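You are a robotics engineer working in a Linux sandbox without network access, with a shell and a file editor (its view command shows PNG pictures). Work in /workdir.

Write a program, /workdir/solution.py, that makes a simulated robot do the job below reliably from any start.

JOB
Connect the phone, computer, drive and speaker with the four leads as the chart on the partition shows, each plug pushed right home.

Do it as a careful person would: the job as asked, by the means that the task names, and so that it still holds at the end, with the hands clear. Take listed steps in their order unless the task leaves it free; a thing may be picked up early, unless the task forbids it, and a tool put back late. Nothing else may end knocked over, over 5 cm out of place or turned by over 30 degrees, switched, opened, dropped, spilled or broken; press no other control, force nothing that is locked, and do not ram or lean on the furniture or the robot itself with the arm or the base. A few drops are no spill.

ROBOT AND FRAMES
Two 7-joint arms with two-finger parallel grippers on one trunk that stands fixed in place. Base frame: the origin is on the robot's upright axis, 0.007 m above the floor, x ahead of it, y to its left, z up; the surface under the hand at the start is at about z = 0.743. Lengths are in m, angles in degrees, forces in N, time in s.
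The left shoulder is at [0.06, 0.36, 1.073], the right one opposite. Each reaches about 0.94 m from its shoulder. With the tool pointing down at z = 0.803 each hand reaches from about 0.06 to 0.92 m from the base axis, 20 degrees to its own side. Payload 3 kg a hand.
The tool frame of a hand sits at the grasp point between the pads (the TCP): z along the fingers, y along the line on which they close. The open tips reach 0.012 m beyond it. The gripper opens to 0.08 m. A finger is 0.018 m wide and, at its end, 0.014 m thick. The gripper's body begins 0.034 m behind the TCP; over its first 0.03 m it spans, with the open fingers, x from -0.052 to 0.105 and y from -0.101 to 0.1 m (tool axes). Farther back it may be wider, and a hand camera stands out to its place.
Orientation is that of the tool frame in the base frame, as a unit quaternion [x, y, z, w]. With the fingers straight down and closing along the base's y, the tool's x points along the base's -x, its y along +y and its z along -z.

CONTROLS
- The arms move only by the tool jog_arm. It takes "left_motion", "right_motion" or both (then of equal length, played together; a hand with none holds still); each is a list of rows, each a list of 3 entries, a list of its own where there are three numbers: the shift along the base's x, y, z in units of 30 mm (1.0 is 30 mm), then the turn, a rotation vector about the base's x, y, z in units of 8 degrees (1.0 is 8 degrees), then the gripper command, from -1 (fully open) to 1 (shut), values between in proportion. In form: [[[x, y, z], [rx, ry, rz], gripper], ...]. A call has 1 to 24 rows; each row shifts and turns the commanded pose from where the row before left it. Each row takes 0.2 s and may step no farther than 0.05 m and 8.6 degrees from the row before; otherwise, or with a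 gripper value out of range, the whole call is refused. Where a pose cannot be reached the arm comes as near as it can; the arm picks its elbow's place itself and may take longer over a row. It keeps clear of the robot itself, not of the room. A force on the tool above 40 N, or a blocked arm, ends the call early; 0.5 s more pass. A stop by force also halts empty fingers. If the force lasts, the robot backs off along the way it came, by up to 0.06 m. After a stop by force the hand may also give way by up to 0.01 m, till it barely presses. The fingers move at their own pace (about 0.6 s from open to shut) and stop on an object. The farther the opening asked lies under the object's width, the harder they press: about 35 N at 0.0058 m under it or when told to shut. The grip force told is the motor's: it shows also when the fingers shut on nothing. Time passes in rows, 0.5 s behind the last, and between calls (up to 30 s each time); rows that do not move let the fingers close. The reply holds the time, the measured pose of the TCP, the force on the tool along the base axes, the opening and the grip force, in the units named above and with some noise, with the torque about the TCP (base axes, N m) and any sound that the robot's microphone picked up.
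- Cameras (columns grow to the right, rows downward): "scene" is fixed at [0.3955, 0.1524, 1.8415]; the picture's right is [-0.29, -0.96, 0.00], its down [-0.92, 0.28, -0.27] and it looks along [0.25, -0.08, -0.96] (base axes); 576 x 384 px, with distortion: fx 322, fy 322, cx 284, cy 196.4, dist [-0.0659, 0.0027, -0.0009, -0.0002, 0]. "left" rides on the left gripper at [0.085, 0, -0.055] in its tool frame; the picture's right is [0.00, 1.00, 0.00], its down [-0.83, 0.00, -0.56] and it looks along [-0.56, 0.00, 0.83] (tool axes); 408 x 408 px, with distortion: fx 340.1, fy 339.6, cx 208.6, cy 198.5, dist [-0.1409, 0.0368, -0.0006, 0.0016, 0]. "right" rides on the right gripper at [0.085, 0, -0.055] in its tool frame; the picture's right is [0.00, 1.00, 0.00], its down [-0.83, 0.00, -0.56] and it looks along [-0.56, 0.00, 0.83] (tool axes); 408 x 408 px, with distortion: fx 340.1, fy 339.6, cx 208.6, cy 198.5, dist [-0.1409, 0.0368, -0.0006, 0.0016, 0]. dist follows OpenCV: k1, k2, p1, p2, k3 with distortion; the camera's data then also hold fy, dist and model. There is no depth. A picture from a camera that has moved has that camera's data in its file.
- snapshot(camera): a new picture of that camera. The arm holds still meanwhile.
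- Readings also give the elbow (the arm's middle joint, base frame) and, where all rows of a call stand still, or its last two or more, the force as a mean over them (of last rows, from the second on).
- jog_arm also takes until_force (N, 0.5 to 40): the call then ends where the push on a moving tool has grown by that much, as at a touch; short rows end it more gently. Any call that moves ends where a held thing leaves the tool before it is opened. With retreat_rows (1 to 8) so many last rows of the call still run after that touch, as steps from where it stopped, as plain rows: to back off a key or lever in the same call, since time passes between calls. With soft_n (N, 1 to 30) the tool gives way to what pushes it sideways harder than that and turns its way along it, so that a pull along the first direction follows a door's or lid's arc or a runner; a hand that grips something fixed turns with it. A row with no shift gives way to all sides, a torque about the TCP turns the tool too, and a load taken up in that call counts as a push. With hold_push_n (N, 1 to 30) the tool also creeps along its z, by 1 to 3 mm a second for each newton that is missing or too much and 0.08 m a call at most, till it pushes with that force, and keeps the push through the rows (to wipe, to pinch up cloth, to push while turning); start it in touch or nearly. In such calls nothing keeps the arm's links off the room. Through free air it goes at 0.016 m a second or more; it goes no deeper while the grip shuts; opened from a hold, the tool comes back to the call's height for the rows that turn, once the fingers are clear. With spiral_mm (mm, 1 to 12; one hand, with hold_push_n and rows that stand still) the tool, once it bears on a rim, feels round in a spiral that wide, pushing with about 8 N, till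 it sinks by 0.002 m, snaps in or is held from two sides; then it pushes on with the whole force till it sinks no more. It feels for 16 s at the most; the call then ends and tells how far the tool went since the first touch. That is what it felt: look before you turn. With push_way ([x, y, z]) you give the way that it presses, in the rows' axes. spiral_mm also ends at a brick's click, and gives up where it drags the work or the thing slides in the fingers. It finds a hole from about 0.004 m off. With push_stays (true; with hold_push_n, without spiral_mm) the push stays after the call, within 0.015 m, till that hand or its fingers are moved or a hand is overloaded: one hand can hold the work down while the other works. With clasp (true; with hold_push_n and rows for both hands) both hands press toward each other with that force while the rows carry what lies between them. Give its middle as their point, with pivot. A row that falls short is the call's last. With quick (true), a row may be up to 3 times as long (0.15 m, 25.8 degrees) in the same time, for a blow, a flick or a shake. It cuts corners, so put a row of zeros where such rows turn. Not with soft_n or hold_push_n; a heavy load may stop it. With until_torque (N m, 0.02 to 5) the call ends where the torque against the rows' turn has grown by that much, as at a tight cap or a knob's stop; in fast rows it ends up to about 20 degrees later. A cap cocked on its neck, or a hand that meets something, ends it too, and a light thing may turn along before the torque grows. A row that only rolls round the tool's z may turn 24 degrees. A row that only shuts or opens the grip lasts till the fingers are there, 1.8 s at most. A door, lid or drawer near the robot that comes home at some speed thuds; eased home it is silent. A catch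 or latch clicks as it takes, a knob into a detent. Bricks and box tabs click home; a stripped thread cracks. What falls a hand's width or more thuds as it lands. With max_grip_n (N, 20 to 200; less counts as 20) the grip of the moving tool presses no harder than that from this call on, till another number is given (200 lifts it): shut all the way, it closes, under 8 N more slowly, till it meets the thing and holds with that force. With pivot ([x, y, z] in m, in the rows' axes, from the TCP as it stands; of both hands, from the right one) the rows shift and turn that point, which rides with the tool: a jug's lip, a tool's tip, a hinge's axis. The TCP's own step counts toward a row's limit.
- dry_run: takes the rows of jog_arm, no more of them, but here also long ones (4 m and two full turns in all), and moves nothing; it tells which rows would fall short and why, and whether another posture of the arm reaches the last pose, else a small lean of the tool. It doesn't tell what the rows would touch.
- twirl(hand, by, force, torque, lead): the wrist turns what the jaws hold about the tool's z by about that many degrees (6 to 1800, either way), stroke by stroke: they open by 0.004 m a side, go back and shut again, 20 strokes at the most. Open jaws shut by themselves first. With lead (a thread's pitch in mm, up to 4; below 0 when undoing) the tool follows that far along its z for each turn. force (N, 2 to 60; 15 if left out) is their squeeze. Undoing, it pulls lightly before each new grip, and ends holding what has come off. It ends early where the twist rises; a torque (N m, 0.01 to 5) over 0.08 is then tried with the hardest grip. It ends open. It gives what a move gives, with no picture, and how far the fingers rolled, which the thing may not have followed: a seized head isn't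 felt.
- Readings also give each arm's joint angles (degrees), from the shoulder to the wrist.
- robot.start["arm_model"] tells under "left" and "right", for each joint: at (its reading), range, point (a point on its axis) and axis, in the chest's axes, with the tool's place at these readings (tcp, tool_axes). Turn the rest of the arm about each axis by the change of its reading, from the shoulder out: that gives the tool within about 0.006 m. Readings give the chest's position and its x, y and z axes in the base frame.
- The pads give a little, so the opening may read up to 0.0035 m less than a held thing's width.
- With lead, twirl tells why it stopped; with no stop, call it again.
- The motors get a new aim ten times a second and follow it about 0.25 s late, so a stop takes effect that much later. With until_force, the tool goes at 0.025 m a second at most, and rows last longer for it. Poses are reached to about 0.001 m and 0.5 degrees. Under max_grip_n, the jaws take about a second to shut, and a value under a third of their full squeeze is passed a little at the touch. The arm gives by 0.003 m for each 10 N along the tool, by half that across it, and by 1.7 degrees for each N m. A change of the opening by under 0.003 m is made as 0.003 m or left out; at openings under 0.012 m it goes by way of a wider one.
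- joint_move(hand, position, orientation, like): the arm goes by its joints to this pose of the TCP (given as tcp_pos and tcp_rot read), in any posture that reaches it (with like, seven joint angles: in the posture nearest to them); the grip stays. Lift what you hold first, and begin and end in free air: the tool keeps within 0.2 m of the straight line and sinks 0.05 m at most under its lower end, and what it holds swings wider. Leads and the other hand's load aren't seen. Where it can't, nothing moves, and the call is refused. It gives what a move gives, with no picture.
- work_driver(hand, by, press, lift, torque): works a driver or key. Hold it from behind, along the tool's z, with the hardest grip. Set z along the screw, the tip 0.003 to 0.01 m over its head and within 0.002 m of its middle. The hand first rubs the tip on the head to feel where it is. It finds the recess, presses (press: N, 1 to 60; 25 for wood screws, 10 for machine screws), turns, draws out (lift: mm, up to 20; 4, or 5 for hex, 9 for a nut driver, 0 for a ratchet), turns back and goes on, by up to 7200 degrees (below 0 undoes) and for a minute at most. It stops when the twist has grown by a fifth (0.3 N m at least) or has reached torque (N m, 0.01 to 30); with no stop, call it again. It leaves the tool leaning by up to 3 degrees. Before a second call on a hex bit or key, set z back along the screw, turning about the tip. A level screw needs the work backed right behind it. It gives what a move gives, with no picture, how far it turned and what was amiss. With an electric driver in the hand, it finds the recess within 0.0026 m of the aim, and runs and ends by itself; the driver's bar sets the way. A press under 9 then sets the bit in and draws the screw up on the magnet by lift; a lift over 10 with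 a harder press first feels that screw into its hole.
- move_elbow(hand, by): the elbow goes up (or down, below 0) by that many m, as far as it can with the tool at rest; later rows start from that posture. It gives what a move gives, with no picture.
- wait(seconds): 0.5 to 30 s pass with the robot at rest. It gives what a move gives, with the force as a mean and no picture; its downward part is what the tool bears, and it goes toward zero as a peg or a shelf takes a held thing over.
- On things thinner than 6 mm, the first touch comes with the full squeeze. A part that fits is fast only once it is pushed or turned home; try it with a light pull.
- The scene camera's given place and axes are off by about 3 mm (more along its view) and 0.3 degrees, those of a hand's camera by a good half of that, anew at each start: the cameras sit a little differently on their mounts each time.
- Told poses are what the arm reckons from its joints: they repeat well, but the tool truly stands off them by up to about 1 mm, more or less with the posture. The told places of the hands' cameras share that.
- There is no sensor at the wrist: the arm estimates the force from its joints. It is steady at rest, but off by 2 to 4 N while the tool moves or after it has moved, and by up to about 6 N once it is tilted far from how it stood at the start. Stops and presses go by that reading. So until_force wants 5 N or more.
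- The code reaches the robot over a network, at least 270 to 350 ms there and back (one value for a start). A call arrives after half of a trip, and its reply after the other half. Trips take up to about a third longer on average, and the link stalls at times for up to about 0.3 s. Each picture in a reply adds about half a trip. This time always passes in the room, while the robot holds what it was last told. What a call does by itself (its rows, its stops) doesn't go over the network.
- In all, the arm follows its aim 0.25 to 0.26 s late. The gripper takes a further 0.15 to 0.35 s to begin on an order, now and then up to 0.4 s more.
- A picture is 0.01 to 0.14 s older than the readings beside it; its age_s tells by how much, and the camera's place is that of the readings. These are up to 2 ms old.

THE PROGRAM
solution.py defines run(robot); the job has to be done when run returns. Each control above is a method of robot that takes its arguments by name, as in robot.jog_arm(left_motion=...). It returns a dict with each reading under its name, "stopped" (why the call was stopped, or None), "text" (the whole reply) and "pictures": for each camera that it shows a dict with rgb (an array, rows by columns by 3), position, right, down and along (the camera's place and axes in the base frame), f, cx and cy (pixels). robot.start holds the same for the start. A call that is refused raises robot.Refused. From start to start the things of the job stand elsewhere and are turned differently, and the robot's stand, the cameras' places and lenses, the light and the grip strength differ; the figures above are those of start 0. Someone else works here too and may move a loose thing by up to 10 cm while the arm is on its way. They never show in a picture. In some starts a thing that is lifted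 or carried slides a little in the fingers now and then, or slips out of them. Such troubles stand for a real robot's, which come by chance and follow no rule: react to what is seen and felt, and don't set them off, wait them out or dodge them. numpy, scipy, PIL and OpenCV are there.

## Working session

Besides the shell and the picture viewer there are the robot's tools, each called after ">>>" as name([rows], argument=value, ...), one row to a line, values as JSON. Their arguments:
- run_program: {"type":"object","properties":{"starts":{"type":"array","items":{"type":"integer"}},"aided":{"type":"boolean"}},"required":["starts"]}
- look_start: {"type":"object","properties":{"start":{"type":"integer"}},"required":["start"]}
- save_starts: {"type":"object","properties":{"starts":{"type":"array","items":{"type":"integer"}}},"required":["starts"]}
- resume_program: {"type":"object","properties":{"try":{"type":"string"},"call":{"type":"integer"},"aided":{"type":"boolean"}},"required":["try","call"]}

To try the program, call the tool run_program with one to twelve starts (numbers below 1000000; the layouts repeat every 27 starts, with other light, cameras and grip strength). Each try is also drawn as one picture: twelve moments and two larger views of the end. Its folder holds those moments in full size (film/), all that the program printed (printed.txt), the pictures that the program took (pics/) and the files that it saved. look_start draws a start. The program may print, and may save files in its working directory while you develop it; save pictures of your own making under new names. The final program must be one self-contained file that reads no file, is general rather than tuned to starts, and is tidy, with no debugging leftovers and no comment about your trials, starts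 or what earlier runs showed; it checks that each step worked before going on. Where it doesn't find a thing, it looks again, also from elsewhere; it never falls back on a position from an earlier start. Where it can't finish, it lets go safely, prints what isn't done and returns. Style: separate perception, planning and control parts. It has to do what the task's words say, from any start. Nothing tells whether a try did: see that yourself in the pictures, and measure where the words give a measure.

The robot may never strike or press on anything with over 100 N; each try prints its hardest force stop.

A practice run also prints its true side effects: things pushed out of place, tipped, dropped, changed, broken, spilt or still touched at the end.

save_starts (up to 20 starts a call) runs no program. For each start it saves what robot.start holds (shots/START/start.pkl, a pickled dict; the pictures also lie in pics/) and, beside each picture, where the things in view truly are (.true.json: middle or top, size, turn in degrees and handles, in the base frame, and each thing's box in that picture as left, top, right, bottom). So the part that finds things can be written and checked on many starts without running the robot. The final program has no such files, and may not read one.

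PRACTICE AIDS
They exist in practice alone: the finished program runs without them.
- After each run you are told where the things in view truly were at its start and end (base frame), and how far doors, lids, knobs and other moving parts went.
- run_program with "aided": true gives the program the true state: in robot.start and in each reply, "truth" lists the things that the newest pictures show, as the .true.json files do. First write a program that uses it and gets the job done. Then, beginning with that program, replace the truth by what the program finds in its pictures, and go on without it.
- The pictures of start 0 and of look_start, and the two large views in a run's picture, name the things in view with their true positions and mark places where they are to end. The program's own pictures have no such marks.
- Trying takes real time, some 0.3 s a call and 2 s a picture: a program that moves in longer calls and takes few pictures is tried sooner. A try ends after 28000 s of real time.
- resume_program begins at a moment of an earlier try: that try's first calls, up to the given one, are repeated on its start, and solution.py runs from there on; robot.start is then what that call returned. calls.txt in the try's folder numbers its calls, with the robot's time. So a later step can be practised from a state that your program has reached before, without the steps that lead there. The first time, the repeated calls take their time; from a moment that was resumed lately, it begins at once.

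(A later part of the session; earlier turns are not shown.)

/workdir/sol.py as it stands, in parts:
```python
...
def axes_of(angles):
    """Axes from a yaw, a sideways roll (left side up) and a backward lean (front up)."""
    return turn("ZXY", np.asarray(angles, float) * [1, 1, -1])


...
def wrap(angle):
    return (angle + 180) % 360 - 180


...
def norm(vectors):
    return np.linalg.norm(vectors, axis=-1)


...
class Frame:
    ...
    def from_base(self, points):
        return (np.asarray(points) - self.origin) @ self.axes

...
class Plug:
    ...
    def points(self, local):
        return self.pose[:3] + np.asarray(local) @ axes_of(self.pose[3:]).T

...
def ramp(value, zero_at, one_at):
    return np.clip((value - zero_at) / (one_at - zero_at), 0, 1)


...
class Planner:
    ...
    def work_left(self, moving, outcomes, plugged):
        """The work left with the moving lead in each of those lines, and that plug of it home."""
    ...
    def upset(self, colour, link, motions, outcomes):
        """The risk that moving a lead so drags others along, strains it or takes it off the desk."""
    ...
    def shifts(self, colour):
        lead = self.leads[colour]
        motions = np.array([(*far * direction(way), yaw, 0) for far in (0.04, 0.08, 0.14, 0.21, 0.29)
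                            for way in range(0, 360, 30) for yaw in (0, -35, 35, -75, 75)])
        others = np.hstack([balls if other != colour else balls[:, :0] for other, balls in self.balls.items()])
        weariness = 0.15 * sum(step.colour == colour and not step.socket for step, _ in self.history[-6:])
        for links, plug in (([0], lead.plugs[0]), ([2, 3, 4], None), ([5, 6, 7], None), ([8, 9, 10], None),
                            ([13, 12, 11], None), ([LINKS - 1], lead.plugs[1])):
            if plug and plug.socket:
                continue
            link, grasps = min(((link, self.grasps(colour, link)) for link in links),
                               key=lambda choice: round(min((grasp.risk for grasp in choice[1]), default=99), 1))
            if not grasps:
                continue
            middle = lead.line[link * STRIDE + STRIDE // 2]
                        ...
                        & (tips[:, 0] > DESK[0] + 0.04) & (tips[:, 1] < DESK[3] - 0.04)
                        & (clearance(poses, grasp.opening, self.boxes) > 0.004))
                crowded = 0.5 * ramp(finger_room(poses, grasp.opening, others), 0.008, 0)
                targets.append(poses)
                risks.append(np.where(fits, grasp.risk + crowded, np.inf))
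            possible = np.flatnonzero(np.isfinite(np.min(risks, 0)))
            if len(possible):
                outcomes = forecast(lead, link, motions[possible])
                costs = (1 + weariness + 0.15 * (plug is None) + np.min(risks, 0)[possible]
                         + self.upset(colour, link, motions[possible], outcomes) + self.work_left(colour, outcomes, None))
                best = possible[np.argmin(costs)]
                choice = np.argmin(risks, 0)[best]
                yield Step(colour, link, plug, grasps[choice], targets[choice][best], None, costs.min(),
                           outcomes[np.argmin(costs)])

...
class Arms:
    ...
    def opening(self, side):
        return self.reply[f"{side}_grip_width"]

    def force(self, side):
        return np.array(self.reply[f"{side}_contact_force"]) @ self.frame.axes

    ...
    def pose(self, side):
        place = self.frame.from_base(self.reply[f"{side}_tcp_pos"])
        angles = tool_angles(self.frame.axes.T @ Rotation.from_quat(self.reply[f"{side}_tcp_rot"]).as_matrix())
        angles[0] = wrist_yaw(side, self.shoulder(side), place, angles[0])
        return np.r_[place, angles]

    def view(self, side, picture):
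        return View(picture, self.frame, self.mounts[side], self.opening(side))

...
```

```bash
        """Move slowly, giving up at a touch or where the hand doesn't get there."""
        if not self.arms.move(side, path, step, until_force=force):
            raise Setback("the hand met something or lost its hold")
        miss = self.arms.pose(side) - np.atleast_2d(path)[-1]
        if norm(miss[:3]) > 0.006 or norm(miss[3:]) > 5:
            raise Setback("the arm didn't reach")

    def grip_at(self, side, pose, width, boxes):
        """Feel down to the pose, or to the desk under it, and take hold of a thing of that width."""
        arms = self.arms
        if clearance(pose[None], arms.opening(side), boxes)[0] < -0.002:
            raise Setback("there is no room for the hand")
        self.ease(side, np.r_[pose[:2], max(arms.pose(side)[2] - 0.01, pose[2] + 0.02), pose[3:]])
        if arms.move(side, moved(pose, (0, 0, 0.007)), 0.006, until_force=8):
            arms.move(side, moved(pose, (0, 0, -0.004)), 0.0015, until_force=6)
        note("down", side=side, pose=pose)
        if arms.pose(side)[2] > pose[2] + 0.006:
            raise Setback("the fingers didn't get down")
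        arms.shift(side, (0, 0, 0.0004))
        if not -0.0025 < arms.grip(side, 0) - width < 0.0008:
            raise Setback("the fingers hold something else")

    def take_plug(self, step, boxes):
        """Look closely at a plug and grip it; gives its pose against the hand's."""
        arms, grasp, side, kind = self.arms, step.grasp, step.grasp.side, step.plug.kind
        views = [arms.look(side)]
        found = find_plugs(views[0], step.colour, kind, step.plug.pose, self.hiding())
        found = [sighting for sighting in found if abs(wrap(sighting[1].pose[3] - step.plug.pose[3])) < 25]
        if not found:
            raise Setback("the plug is no longer there")
        plug = max(found, key=lambda sighting: sighting[0])[1]

        def grasp_pose(plug):
            pose = carried(grasp.pose, step.plug.pose, plug.pose)
            pose[3] = grasp.pose[3] + wrap(pose[3] - grasp.pose[3])
            return pose

        arms.move(side, moved(grasp_pose(plug), (0, 0, 0.05)), 0.02)
        views.append(arms.look(side))
        plug, overlap = locate_plug(views, plug, self.hiding())
        note("located", side=side, plug=plug, overlap=overlap, views=views)
        if overlap < 0.65:
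            raise Setback("the plug isn't made out")
        if step.socket and (abs(plug.pose[4]) > 35 or abs(plug.pose[5]) > 20):
            raise Setback("the plug lies askew")
        level = np.r_[plug.pose[:2], max(plug.pose[2] - 0.005, kind.height / 2), plug.pose[3], 0, 0]
        level[5] = np.clip(plug.pose[5], -12, 4) * (abs(plug.pose[5]) > 4)
        width = kind.width if abs(plug.pose[4]) < 55 else kind.height
        self.grip_at(side, grasp_pose(replace(plug, pose=level)), width, boxes)
        return carried(plug.pose, arms.pose(side), ORIGIN) * [1, 0, 1, 0, 0, 1]

    def take_cable(self, step, boxes):
        arms, side, pose = self.arms, step.grasp.side, step.grasp.pose
        arms.move(side, moved(pose, (0, 0, 0.05)), 0.02)
        tip = pose[:3] + TIP * tool_axes(pose[3:])[:, 2]
        offset = locate_cable(arms.look(side), step.colour, tip, pose[3])
        if offset is None:
            raise Setback("the cable is no longer there")
        self.grip_at(side, moved(pose, offset), self.wiring[step.colour][0].kind.cable, boxes)

    def carry(self, step, target, planner):
        arms, side = self.arms, step.grasp.side
        start, width = arms.pose(side), arms.opening(side)
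        height = planner.carry_height(step.colour, start, target, width)
        self.ease(side, [np.r_[pose[:2], height, pose[3:]] for pose in (start, target)])
        if arms.opening(side) < width - 0.0015:
            raise Setback("the lead slipped from the fingers")

    def let_go(self, side):
        self.arms.grip(side, max(self.arms.opening(side) + 0.010, 0.016))
        self.arms.shift(side, (0, 0, 0.03), 0.008)
        self.arms.shift(side, (0, 0, max(0.15 - self.arms.pose(side)[2], 0)))

    def lay_down(self, side, boxes):
        """Lower what the hand holds as far as there is room, and leave it there."""
        arms = self.arms
        if arms.grips[side] == 1 and arms.opening(side) > 0.0015:
            pose = arms.pose(side)
            while pose[2] > TIP + 0.004 and clearance(pose[None], arms.opening(side) + 0.012, boxes)[0] > 0.003:
                pose[2] -= 0.001
            arms.move(side, pose, 0.004, until_force=6)
            self.let_go(side)
        else:
            arms.shift(side, (0, 0, max(0.15 - arms.pose(side)[2], 0)), 0.02)

    # ---- plugging in -----------------------------------------------------------------

    def seen_hold(self, view, side, plug, hold):
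        hand = self.arms.pose(side)
        seen, overlap = fit_plug([view], replace(plug, pose=carried(hold, ORIGIN, hand)), (0.002, 0.001, 0.002, 0, 0, 6))
        note("hold", side=side, hold=hold, seen=carried(seen.pose, hand, ORIGIN), overlap=overlap, plug=seen, views=[view])
        if overlap < 0.65:
            raise Setback("the plug sits badly in the fingers")
        return carried(seen.pose, hand, ORIGIN)

    def plug_in(self, step, hold, planner):
        arms, side, socket = self.arms, step.grasp.side, step.socket
        mouth = np.array([0, socket.y, SOCKET_HEIGHT])

        def hand_with_nose_at(x, y=0, z=0):
            return carried(ORIGIN, hold, moved(ORIGIN, mouth + (x - socket.kind.nose - BODY / 2, y, z)))

        first_seen = self.seen_hold(arms.look(side), side, step.plug, hold)
        self.carry(step, hand_with_nose_at(-STAND_OFF), planner)
        self.ease(side, hand_with_nose_at(-STAND_OFF))
        view = arms.look(side)
        seen = self.seen_hold(view, side, step.plug, first_seen)
        hold = hold + (seen - first_seen) * [1, 0, 1, 0, 0, 1]
        if not -LEAN - 14 < hold[5] < -LEAN + 8:
            raise Setback("the plug has turned in the fingers")
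        held = replace(step.plug, pose=carried(seen, ORIGIN, arms.pose(side)))
        place, match = locate_socket(view, socket, 0.004, view.fingers | view.covered_by([held.points(plug_hull(socket.kind))]))
        note("socket", off=place - mouth, match=match)
        for y, z in ((0, 0), (0, 0.002), (0, -0.002), (0.002, 0), (-0.002, 0), (0, 0.004), (0, -0.004)):
            self.ease(side, hand_with_nose_at(-0.007, y, z))
            self.ease(side, hand_with_nose_at(-0.005, y, z))
            arms.sounds.clear()
            arms.shift(side, (0.005 + socket.kind.nose + 0.003, 0, 0), 0.0015, until_force=14)
            depth = arms.pose(side)[0] - hand_with_nose_at(0)[0]
            note("probe", side=side, depth=depth, y=y, z=z)
            if depth > 0.003:
                if self.push_home(side, socket, hand_with_nose_at(socket.kind.nose)):
                    return
                break
            arms.shift(side, (-0.008 - depth, 0, 0), 0.004)
        arms.move(side, hand_with_nose_at(-0.06), 0.004, until_force=32)
        raise Setback("the plug didn't go in")

    def push_home(self, side, socket, home):
        """Push a plug that has entered its socket until it stops; leave it there if it is home."""
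        arms = self.arms
        for force in (22, 33):
            arms.shift(side, (home[0] - arms.pose(side)[0] + 0.013, 0, 0), 0.001, until_force=force)
            note("push", side=side, short=home[0] - arms.pose(side)[0])
            if "snap" in arms.sounds:
                break
        if "snap" not in arms.sounds and home[0] - arms.pose(side)[0] > 0.0015:
            return False
        self.home.add(socket)
        self.let_go(side)
        return True

    # ---- the whole job ---------------------------------------------------------------

    def take_step(self, step, planner):
        side, pose = step.grasp.side, step.grasp.pose
        self.arms.ask_opening(side, step.grasp.opening)
        self.travel(side, np.r_[pose[:2], 0.13, pose[3], 0, -8])
        try:
            hold = self.take_plug(step, planner.boxes) if step.plug else self.take_cable(step, planner.boxes)
            if step.socket:
                self.plug_in(step, hold, planner)
            else:
                self.carry(step, step.target, planner)
                self.lay_down(side, planner.boxes)
            return True
        except Setback as setback:
            print(f"{step.colour} lead: {setback}; looking again")
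            note("setback", side=side)
            self.lay_down(side, planner.boxes)
            return False

    def connect_all(self):
        while len(self.history) < MOST_STEPS:
            leads = self.survey()
            planner = Planner(leads, self.wiring, np.vstack([FIXTURES, self.cartridges]),
                              {side: self.arms.shoulder(side) for side in SIDES}, self.history)
            step = planner.next_step()
            note("plan", planner=planner, step=step)
            if step is None:
                return
            self.history.append((step, self.take_step(step, planner)))


def run(robot):
    job = Job(robot)
    note("job", job=job)
    try:
        job.find_desk()
        job.study_chart()
        job.connect_all()
    except Setback as setback:
        print(f"Stopped: {setback}")
    for colour, sockets in job.wiring.items():
        for socket in set(sockets) - job.home:
            print(f"Not done: the {colour} lead isn't in {socket.name}")
E
cat >> src/c_leads.py <<'E'


def plug_hull(kind):
    """Corners of a solid a little larger than a plug's body and nose."""
    return np.array(list(product((-BODY / 2, BODY / 2 + 0.001), (-kind.width / 2, kind.width / 2), (-0.006, kind.height / 2)))
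                    + list(product((BODY / 2 + kind.nose + 0.001,), (-kind.hole[0], kind.hole[0]), (-0.005, kind.hole[1]))))


def locate_plug(views, plug, behind):
    """The full pose of a plug found on the desk in the first view, and how well it fits them all."""
    ray = views[0].place - plug.pose[:3]
    spread = (0.004, 0.004, 0.004, 10, 0 if plug.kind.round else 10, 6)
    best = (plug, 0.0)
    for roll, rise in product((0,) if plug.kind.round else (0, 90), (0, 0.010, 0.020, 0.030)):
        guess = replace(plug, pose=plug.pose + np.r_[ray * rise / ray[2], 0, roll, 0])
        best = max(best, fit_plug(views, guess, spread, behind), key=lambda fit: fit[1])
        if best[1] > 0.9:
            break
    return best


def locate_cable(view, colour, place, yaw):
    """The sideways shift from a place to the nearest cable of that colour that runs about along the yaw."""
    along, across = axes_of((yaw, 0, 0)).T[:2]
    offsets = np.arange(-0.02, 0.02, 0.0005)
    grid = plane_grid(np.r_[place[:2], 0.003], across, along, offsets, np.linspace(-0.005, 0.005, 7))
    peaks, _ = find_peaks(ndimage.gaussian_filter1d(view.sample(view.shares[colour], grid).mean(0), 3), height=0.35)
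    return across * min(offsets[peaks], key=abs) if len(peaks) else None
E
python3 - <<'E'
import re
s=open('/workdir/src/a_parts.py').read()
s=s.replace("DESK = (","DESK_HEIGHT = 0.75      # roughly, in the base frame\nCHART_X = 0.36          # the partition\nMOST_STEPS = 26\nDESK = (")
open('/workdir/src/a_parts.py','w').write(s)
s=open('/workdir/src/b_camera.py').read()
s=s.replace("plane_grid((0.36, 0, 0)","plane_grid((CHART_X, 0, 0)")
open('/workdir/src/b_camera.py','w').write(s)
s=open('/workdir/src/e_arms.py').read()
s=s.replace("        self.mounts =","        self.sounds = set()\n        self.mounts =")
s=s.replace("""            if self.reply["stopped"]:""","""            self.sounds.update(re.findall(r"\\w+", str(self.reply.get("heard", ""))))
            if self.reply["stopped"]:""")
open('/workdir/src/e_arms.py','w').write(s)
s=open('/workdir/src/a_parts.py').read()
s=s.replace("from dataclasses","import re\nfrom dataclasses",1)
open('/workdir/src/a_parts.py','w').write(s)
E
./build.sh; cat > mklay.py <<'E'
# leads of all layouts from the start pictures (for the offline planner check)
import pickle,json
from sol import *
K={'red':USB,'yellow':LAN,'blue':LAN,'green':JACK};out={}
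for s in range(27):
    d=pickle.load(open(f'shots/{s}/start.pkl','rb'))
    M={k:find_mount(d['pictures'][k],.08) for k in SIDES}
    F=find_row([View(d['pictures'][k],mount=M[k]) for k in M],0.75)
    T={(t['name'],tuple(t['centre'])):t for c in ['scene','left','right'] for t in json.load(open(f'shots/{s}/pics/000_{c}.true.json'))['things']}.values()
    F=Frame(tuple(np.add(F.origin,(-.0015,0,.0018))),F.yaw)
    V=[View(d['pictures'][k],F,M[k]) for k in M]; sc=View(d['pictures']['scene'],F); sc.fingers=np.zeros(sc.grey.shape,bool)
    L={}
    for c in K:
        P=[Plug(c,K[c],np.r_[F.from_base(t['centre'])[:2],K[c].height/2,wrap(t['yaw']+90-F.yaw),0,0]) for t in T if t['name']==c+' plug']
        line,seen=trace_lead(V+[sc],P,[]); L[c]=Lead(P,line)
    mark_layers(V,L)
    x,y=-.121,-.299
    out[s]=(L,np.array([[x - 0.024, x + 0.038, y - 0.048, y + 0.086, 0.065],[x - 0.030, x + 0.044, y - 0.059, y + 0.095, 0.020]]),{k:F.from_base([.06,.36*SIDES[k],1.073]) for k in SIDES})
pickle.dump(out,open('layouts.pkl','wb'))
E
python3 mklay.py; cat > draw.py <<'E'
import cv2,numpy as np
from sol import *
COL={'red':(220,0,0),'yellow':(210,170,0),'green':(0,150,0),'blue':(0,60,230)}
def draw(leads,step=None,text='',k=400):
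    im=np.full((int(.5*k),int(.86*k),3),255,np.uint8)
    px=lambda l:np.round(np.c_[(.49-np.atleast_2d(l)[:,1])*k,(.03-np.atleast_2d(l)[:,0])*k]*8).astype(np.int32)
    pl=lambda l,c,w=1,cl=False:cv2.polylines(im,[px(np.array(l))],cl,c,w,cv2.LINE_AA,3)
    pl([(0,.468),(0,-.36),(-.46,-.36),(-.46,.468)],(160,160,160),1,True); pl([(-.077,-.204),(-.077,-.36),(-.151,-.36),(-.151,-.204)],(160,160,160),1,True);pl([(.006,.17),(.006,.222)],(0,0,0),2)
    for c,l in sorted(leads.items(),key=lambda a:-len(a[1].under)):
        pl(l.line,COL[c],2)
        for p in l.plugs: pl(p.points([[-.01,0,0],[.018,0,0]]),COL[c],5)
    if step:
        pl(step.outcome,COL[step.colour],1); pl([step.grasp.pose[:2],step.target[:2]],(0,0,0),1)
        text+=' %s %s%d %s %.1f r%.1f'%(step.grasp.side[0],step.colour[0],step.link,'C' if step.socket else 'S',step.cost,step.grasp.risk)
    cv2.putText(im,text+' '+' '.join(c[0]+'<'+o[0] for c,l in leads.items() for o in l.under),(10,im.shape[0]-8),0,.42,(0,0,0),1,cv2.LINE_AA)
    return im
E
cat > offline.py <<'E'
import pickle,sys,time,os
os.environ['OMP_NUM_THREADS']=os.environ['OPENBLAS_NUM_THREADS']='1'
from draw import *
from dev import save,mont
from multiprocessing import Pool
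S={s.name:s for s in SOCKETS}
W={'red':[S['computer USB'],S['drive USB']],'yellow':[S['network B'],S['phone LAN']],'green':[S['computer OUT'],S['speaker IN']],'blue':[S['phone PC'],S['computer LAN']]}
def sim(s):
    L,ink,sh=pickle.load(open('layouts.pkl','rb'))[s];H=[];ims=[];t=time.time();o=[]
    for n in range(24):
        P=Planner(L,W,np.vstack([FIXTURES,ink]),sh,H); st=P.next_step(); ims.append(draw(L,st,f'{s}.{n}'))
        if not st: break
        H.append((st,True)); c=st.colour; line=st.outcome.copy(); plugs=[]
        o.append((c[0].upper() if st.socket else c[0]+('' if st.plug else '~'))+('!' if st.grasp.risk>.9 else ''))
        for p,l in zip(L[c].plugs,(line,line[::-1])):
            plugs.append(p if p.socket else Plug.seated(c,st.socket) if p is st.plug and st.socket else replace(p,pose=np.r_[l[0,:2],p.pose[2],heading_of(l[0]-l[4]),0,0]))
        line[:,2]=np.maximum(.002,np.max([p.pose[2]*(.5+.5*np.cos(np.pi*np.clip(norm(line[:,:2]-p.pose[:2])/.16,0,1))) for p in plugs],0))
        L[c]=Lead(plugs,line,L[c].under)
        for k in L:
            if k==c: continue
            n_=crossings(line,L[k].line).sum()
            if not n_: L[c].under.discard(k);L[k].under.discard(c)
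            elif n_>(k in L[c].under): L[k].under.add(c)
    return s,ims,o,time.time()-t
if __name__=='__main__':
    R=Pool(2).map(sim,eval(sys.argv[1]),1)
    for s,ims,o,t in R: print(s,len(o),' '.join(o),'%.0fs'%t); save(f'tmp/off{s}.png',mont(ims,5))
    print(np.mean([len(r[2]) for r in R]))
E
python3 offline.py "range(27)"
```

```text
0 17 b~ y R G Y g r~ R G y~ b b y b Y B B 33s
1 18 r y g~ R G r~ b b~ y G R Y y b b Y B B 39s
2 11 R B y g B r R G G Y Y 24s
3 18 g~ y r~ r g y y g R B b~ B r~ R G G Y Y 49s
4 14 r g r R G b~ y G B b R B Y Y 33s
5 22 g R b y y b g~ G y b y y b g~ r~ B Y Y b G R B 61s
6 11 r~ B g b~ B Y Y G G R R 25s
7 12 r~ b~ G y g R R G Y Y B B 32s
8 16 r b~ R y Y r b r g y Y B B R G G 43s
9 24 g~ r~ y~ b y R G g r y b b r y g r y g b b y g r r 81s
10 12 g y~ R Y Y b R b~ B B G G 29s
11 13 y~ r g~ G b B R g G B R Y Y 36s
12 12 g R B r y b R G G B Y Y 32s
13 11 y b~ R B G r~ G B Y Y R 26s
14 13 r~ B g B y Y y Y g R G G R 29s
15 24 b y r~ R g b y b y g y g b b g y y y g b b g y y 77s
16 14 y~ g R G B r~ b y g R B Y G Y 34s
17 11 g~ r~ b R R G G B B Y Y 25s
18 11 R b~ g G Y r~ G R Y B B 25s
19 13 y b r R g~ R b~ B B Y G Y G 32s
20 15 r y~ g y r y b R R G G B B Y Y 41s
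21 12 g R B Y g Y B r~ r R G G 24s
22 18 r~ y~ b~ R G g r b y y g r B R B Y G Y 48s
23 12 r B g B y r R R G G Y Y 29s
24 16 r g~ G G r y b b y r R R B Y B Y 38s
25 9 r~ B R R G G B Y Y 19s
26 17 B y r~ r B g y g y r G Y Y r G R R 38s
14.666666666666666
```

View /workdir/tmp/off0.png

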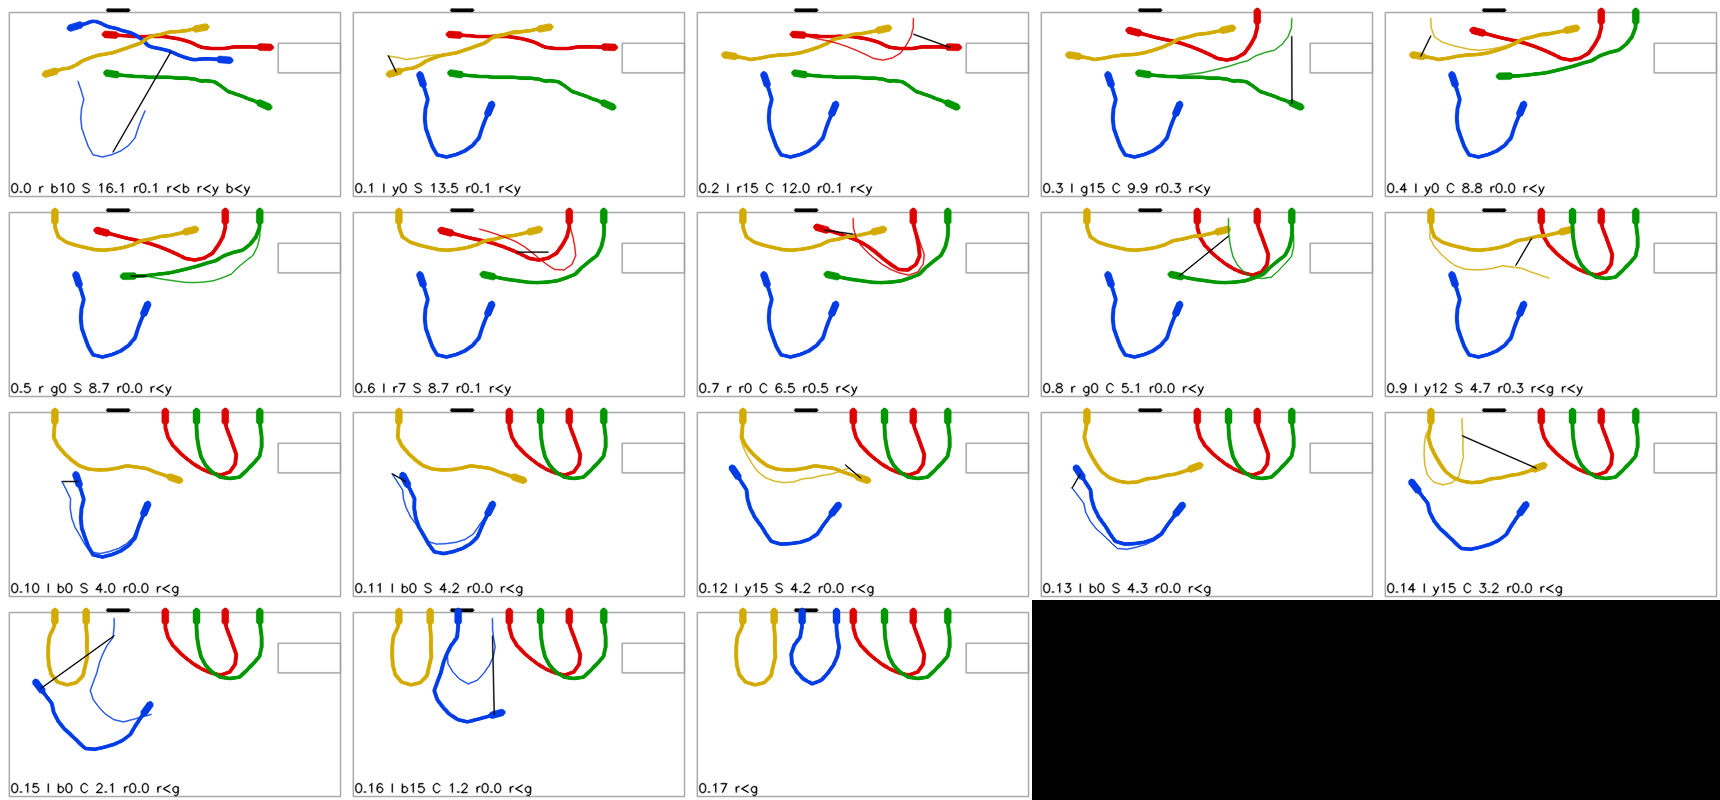

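```bash
cd /workdir && python3 - <<'E'
s=open('src/d2_plan.py').read()
s=s.replace("""                costs = (1 + weariness + 0.15 * (plug is None) + np.min(risks, 0)[possible]
                         + self.upset(colour, link, motions[possible], outcomes) + self.work_left(colour, outcomes, None))
""","""                work = self.work_left(colour, outcomes, None)
                costs = (1 + weariness + 0.15 * (plug is None) + np.min(risks, 0)[possible] + work
                         + self.upset(colour, link, motions[possible], outcomes) + 3 * ramp(work_now - work, 0.5, 0.1))
""")
s=s.replace("""        for links, plug in (([0], lead""","""        work_now = self.work_left(colour, lead.line[None], None)
        for links, plug in (([0], lead""")
open('src/d2_plan.py','w').write(s)
E
cat > exp/dbg.py <<'E'


import pickle,time,builtins
np.set_printoptions(suppress=True,precision=1,linewidth=250)
_S={'log':[],'f':None,'seq':[]}
def mm(p): return np.asarray(p)*([1000]*3+[1]*3)[:len(p)]
def _w(*a):
    if _S['f'] is None: _S['f']=open('log.txt','w')
    builtins.print(*a,file=_S['f'],flush=True)
def print(*a):
    _w('PRINT',*a)
    if 'looking again' in a[0]: _S['seq'][-1]+='!'
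    else: builtins.print(*a)
def _plug(p): return p and (p.colour,p.pose,p.socket and p.socket.name)
def _leads(L): return {c:([_plug(p) for p in l.plugs],l.line,set(l.under)) for c,l in L.items()}
def _truth(p):
    F=_S['job'].arms.frame; T=[t for t in _S.get('truth') or [] if t['name']==p.colour+' plug']
    if not T: return ''
    t=min(T,key=lambda t:norm(F.from_base(t['centre'])-p.pose[:3]))
    e=(p.points([{'red':-.0005,'green':.002}.get(p.colour,.0015),0,0])-F.from_base(t['centre']))@axes_of((p.pose[3],0,0))
    return f"ERR {e*1000} {wrap(p.pose[3]-t['yaw']-90+F.yaw):.1f} tilt {t['tilt']}"
def note(tag,**k):
    if tag=='job':
        _S['job']=k['job']; A=k['job'].arms
        def look(side):
            r=A.robot.snapshot(camera=side); _S['truth']=r.get('truth'); _S['n']=_S.get('n',0)+1
            v=A.view(side,r['pictures'][side]); v.n=_S['n']; v.truth=r.get('truth'); return v
        A.look=look; return
    J=_S['job']; A=J.arms; rec={'tag':tag,'frame':(A.frame.origin,A.frame.yaw),'step':len(J.history),'t':A.reply['time_s']}; s=k.get('side')
    if 'views' in k: rec['views']=[({a:b for a,b in v.picture.items() if a!='rgb'},v.n,v.mount,v.opening,v.truth) for v in k['views']]
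    if 'plug' in k: rec['plug']=_plug(k['plug'])
    if s: rec['hand']=A.pose(s)
    rec.update({a:b for a,b in k.items() if isinstance(b,(int,float,str,np.ndarray))})
    pics=[v.n for v in k.get('views',[])]
    if tag=='survey':
        rec['leads']=_leads(k['leads'])
        if len(k['leads'])<4: _w('  survey',pics,'only',list(k['leads']))
        _S['pics']=pics
    elif tag=='plan':
        P,st=k['planner'],k['step']; rec['leads']=_leads(P.leads); rec['ink']=J.cartridges; rec['shoulders']=P.shoulders
        if st:
            rec['plan']=(st.colour,st.link,(st.grasp.side,st.grasp.pose,st.grasp.opening,st.grasp.risk),st.target,st.socket and st.socket.name,st.cost,st.outcome)
            _w(f"#{len(J.history)} t={A.reply['time_s']:.0f} {_S['pics']} {st.grasp.side} {st.colour}{st.link} -> {st.socket.name if st.socket else mm(st.target).round()} grasp {mm(st.grasp.pose).round()} risk {st.grasp.risk:.2f} cost {st.cost:.2f}")
            _S['seq'].append(st.colour[0].upper() if st.socket else st.colour[0]+('' if st.plug else '~'))
    elif tag=='located': _w('  located',pics,mm(k['plug'].pose),'%.2f'%k['overlap'],_truth(k['plug']))
    elif tag=='hold': _w('  hold',pics,mm(k['hold'])[[0,2,5]],'seen',mm(k['seen'])[[0,1,2,5]],'%.2f'%k['overlap'],'w',A.opening(s),_truth(k['plug']))
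    elif tag=='down': _w('  down',mm(A.pose(s)-k['pose'])[:3],bool(A.reply['stopped']),'J',np.round(A.reply[s+'_joint angles']),'elbow %.2f'%A.frame.from_base(A.reply[s+'_elbow'])[1])
    elif tag=='setback': _w('  at',mm(A.pose(s)),A.force(s),A.opening(s),A.reply['stopped'],A.reply[s+'_joint angles'])
    else: _w('  '+tag,pics or '',{a:(np.round(np.asarray(b)*1000,1).tolist() if not isinstance(b,str) else b) for a,b in k.items() if a not in('side','views','plug')},*([A.force(s),A.sounds or '',bool(A.reply['stopped'])] if s else []))
    _S['log'].append(rec)
_run=run
def run(robot):
    t=time.time()
    try: _run(robot)
    finally:
        pickle.dump(_S['log'],open('log.pkl','wb')); builtins.print(' '.join(_S['seq']),'real %.0f cpu %.0f'%(time.time()-t,time.process_time()))
E
cat > build.sh <<'E'
#!/bin/bash
cd /workdir; cat src/*.py | grep -v '^ *note(' > sol.py
if [ "$1" = final ]; then cp sol.py solution.py; else cat src/*.py exp/dbg.py > solution.py; fi
E
./build.sh
```

```text
(no output)
```

>>> run_program(starts=[2,25], aided=true)

```text
start 2: the program ran to its end; ended at 1036 s after 541 calls; force stops 0; side effects: none; picture: runs/012_start2/film.png
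truly, at the start (base frame, m): yellow lead middle [0.548, -0.012, 0.746]; yellow plug middle [0.548, 0.17, 0.749], turned 15.0 degrees; yellow plug middle [0.476, -0.172, 0.749], turned 167.0 degrees; green lead middle [0.589, -0.011, 0.746]; green plug middle [0.639, 0.171, 0.748], turned -26.0 degrees; green plug middle [0.529, -0.186, 0.748], turned 146.0 degrees; blue lead middle [0.662, 0.102, 0.746]; blue plug middle [0.691, 0.292, 0.749], turned -10.0 degrees; blue plug middle [0.636, -0.089, 0.749], turned 173.0 degrees; red lead middle [0.706, 0.045, 0.746]; red plug middle [0.71, 0.229, 0.748], turned 2.0 degrees; red plug middle [0.648, -0.133, 0.748], turned 153.0 degrees; ink cartridge middle [0.613, -0.268, 0.778], turned -95.0 degrees; ink cartridge middle [0.606, -0.306, 0.778], turned 85.0 degrees; ink cartridge middle [0.606, -0.345, 0.778], turned -95.0 degrees; ink cartridge middle [0.6, -0.383, 0.778], turned 85.0 degrees
truly, at the end (base frame, m): yellow lead middle [0.66, 0.287, 0.756]; yellow plug middle [0.762, 0.299, 0.77], turned -96.0 degrees; yellow plug middle [0.756, 0.221, 0.77], turned -95.0 degrees; green lead middle [0.628, -0.121, 0.757]; green plug middle [0.733, -0.054, 0.77], turned -95.0 degrees; green plug middle [0.719, -0.213, 0.77], turned -95.0 degrees; blue lead middle [0.644, 0.114, 0.757]; blue plug middle [0.75, 0.151, 0.77], turned -94.0 degrees; blue plug middle [0.743, 0.065, 0.77], turned -95.0 degrees; red lead middle [0.674, -0.057, 0.757]; red plug middle [0.737, 0.024, 0.77], turned -95.0 degrees; red plug middle [0.723, -0.126, 0.771], turned -95.0 degrees; ink cartridge middle [0.6, -0.384, 0.778], turned 85.0 degrees; ink cartridge middle [0.606, -0.346, 0.778], turned -95.0 degrees; ink cartridge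 middle [0.606, -0.308, 0.778], turned 85.0 degrees; ink cartridge middle [0.613, -0.27, 0.778], turned -95.0 degrees
truly, parts that move: printer cover turns from 0 (shut) to 125 (open) degrees: 120 at the start, 120 to 120 on the way, 120 at the end; end desk cable flap turns from 0 (shut) to 95 (open) degrees: -0 at the start, -0 to -0 on the way, -0 at the end
R y g~ g g R b G! G! B! B! g b~ b B! B! b! b~ B! B g G G B Y Y real 961 cpu 109

start 25: the program ran to its end; ended at 541 s after 274 calls; force stops 0; side effects: none; picture: runs/012_start25/film.png
truly, at the start (base frame, m): yellow lead middle [0.476, 0.226, 0.751]; yellow plug middle [0.516, 0.414, 0.754], turned -12.0 degrees; yellow plug middle [0.436, 0.038, 0.754], turned 168.0 degrees; green lead middle [0.52, 0.118, 0.75]; green plug middle [0.533, 0.296, 0.753], turned -27.0 degrees; green plug middle [0.599, -0.052, 0.753], turned -147.0 degrees; blue lead middle [0.593, 0.322, 0.751]; blue plug middle [0.579, 0.51, 0.754], turned 7.0 degrees; blue plug middle [0.646, 0.139, 0.754], turned -158.0 degrees; red lead middle [0.662, 0.101, 0.75]; red plug middle [0.664, 0.284, 0.753], turned 3.0 degrees; red plug middle [0.699, -0.061, 0.753], turned -150.0 degrees; ink cartridge middle [0.621, -0.154, 0.779], turned -86.0 degrees; ink cartridge middle [0.621, -0.188, 0.779], turned 94.0 degrees; ink cartridge middle [0.626, -0.222, 0.779], turned -86.0 degrees; cartridge holder middle [0.624, -0.205, 0.756], turned -86.0 degrees
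truly, at the end (base frame, m): yellow lead middle [0.58, 0.39, 0.761]; yellow plug middle [0.681, 0.436, 0.775], turned -86.0 degrees; yellow plug middle [0.687, 0.358, 0.775], turned -86.0 degrees; green lead middle [0.614, 0.0, 0.761]; green plug middle [0.707, 0.083, 0.775], turned -86.0 degrees; green plug middle [0.718, -0.076, 0.775], turned -86.0 degrees; blue lead middle [0.595, 0.247, 0.762]; blue plug middle [0.691, 0.288, 0.775], turned -86.0 degrees; blue plug middle [0.698, 0.202, 0.775], turned -86.0 degrees; red lead middle [0.614, 0.064, 0.762]; red plug middle [0.698, 0.16, 0.775], turned -86.0 degrees; red plug middle [0.709, 0.011, 0.775], turned -86.0 degrees; ink cartridge middle [0.621, -0.154, 0.779], turned -86.0 degrees; ink cartridge middle [0.621, -0.188, 0.779], turned 94.0 degrees; ink cartridge middle [0.626, -0.222, 0.779], turned -86.0 degrees; cartridge holder middle [0.624, -0.205, 0.756], turned -86.0 degrees
r~ B r R R G G! G B Y Y real 555 cpu 50
```

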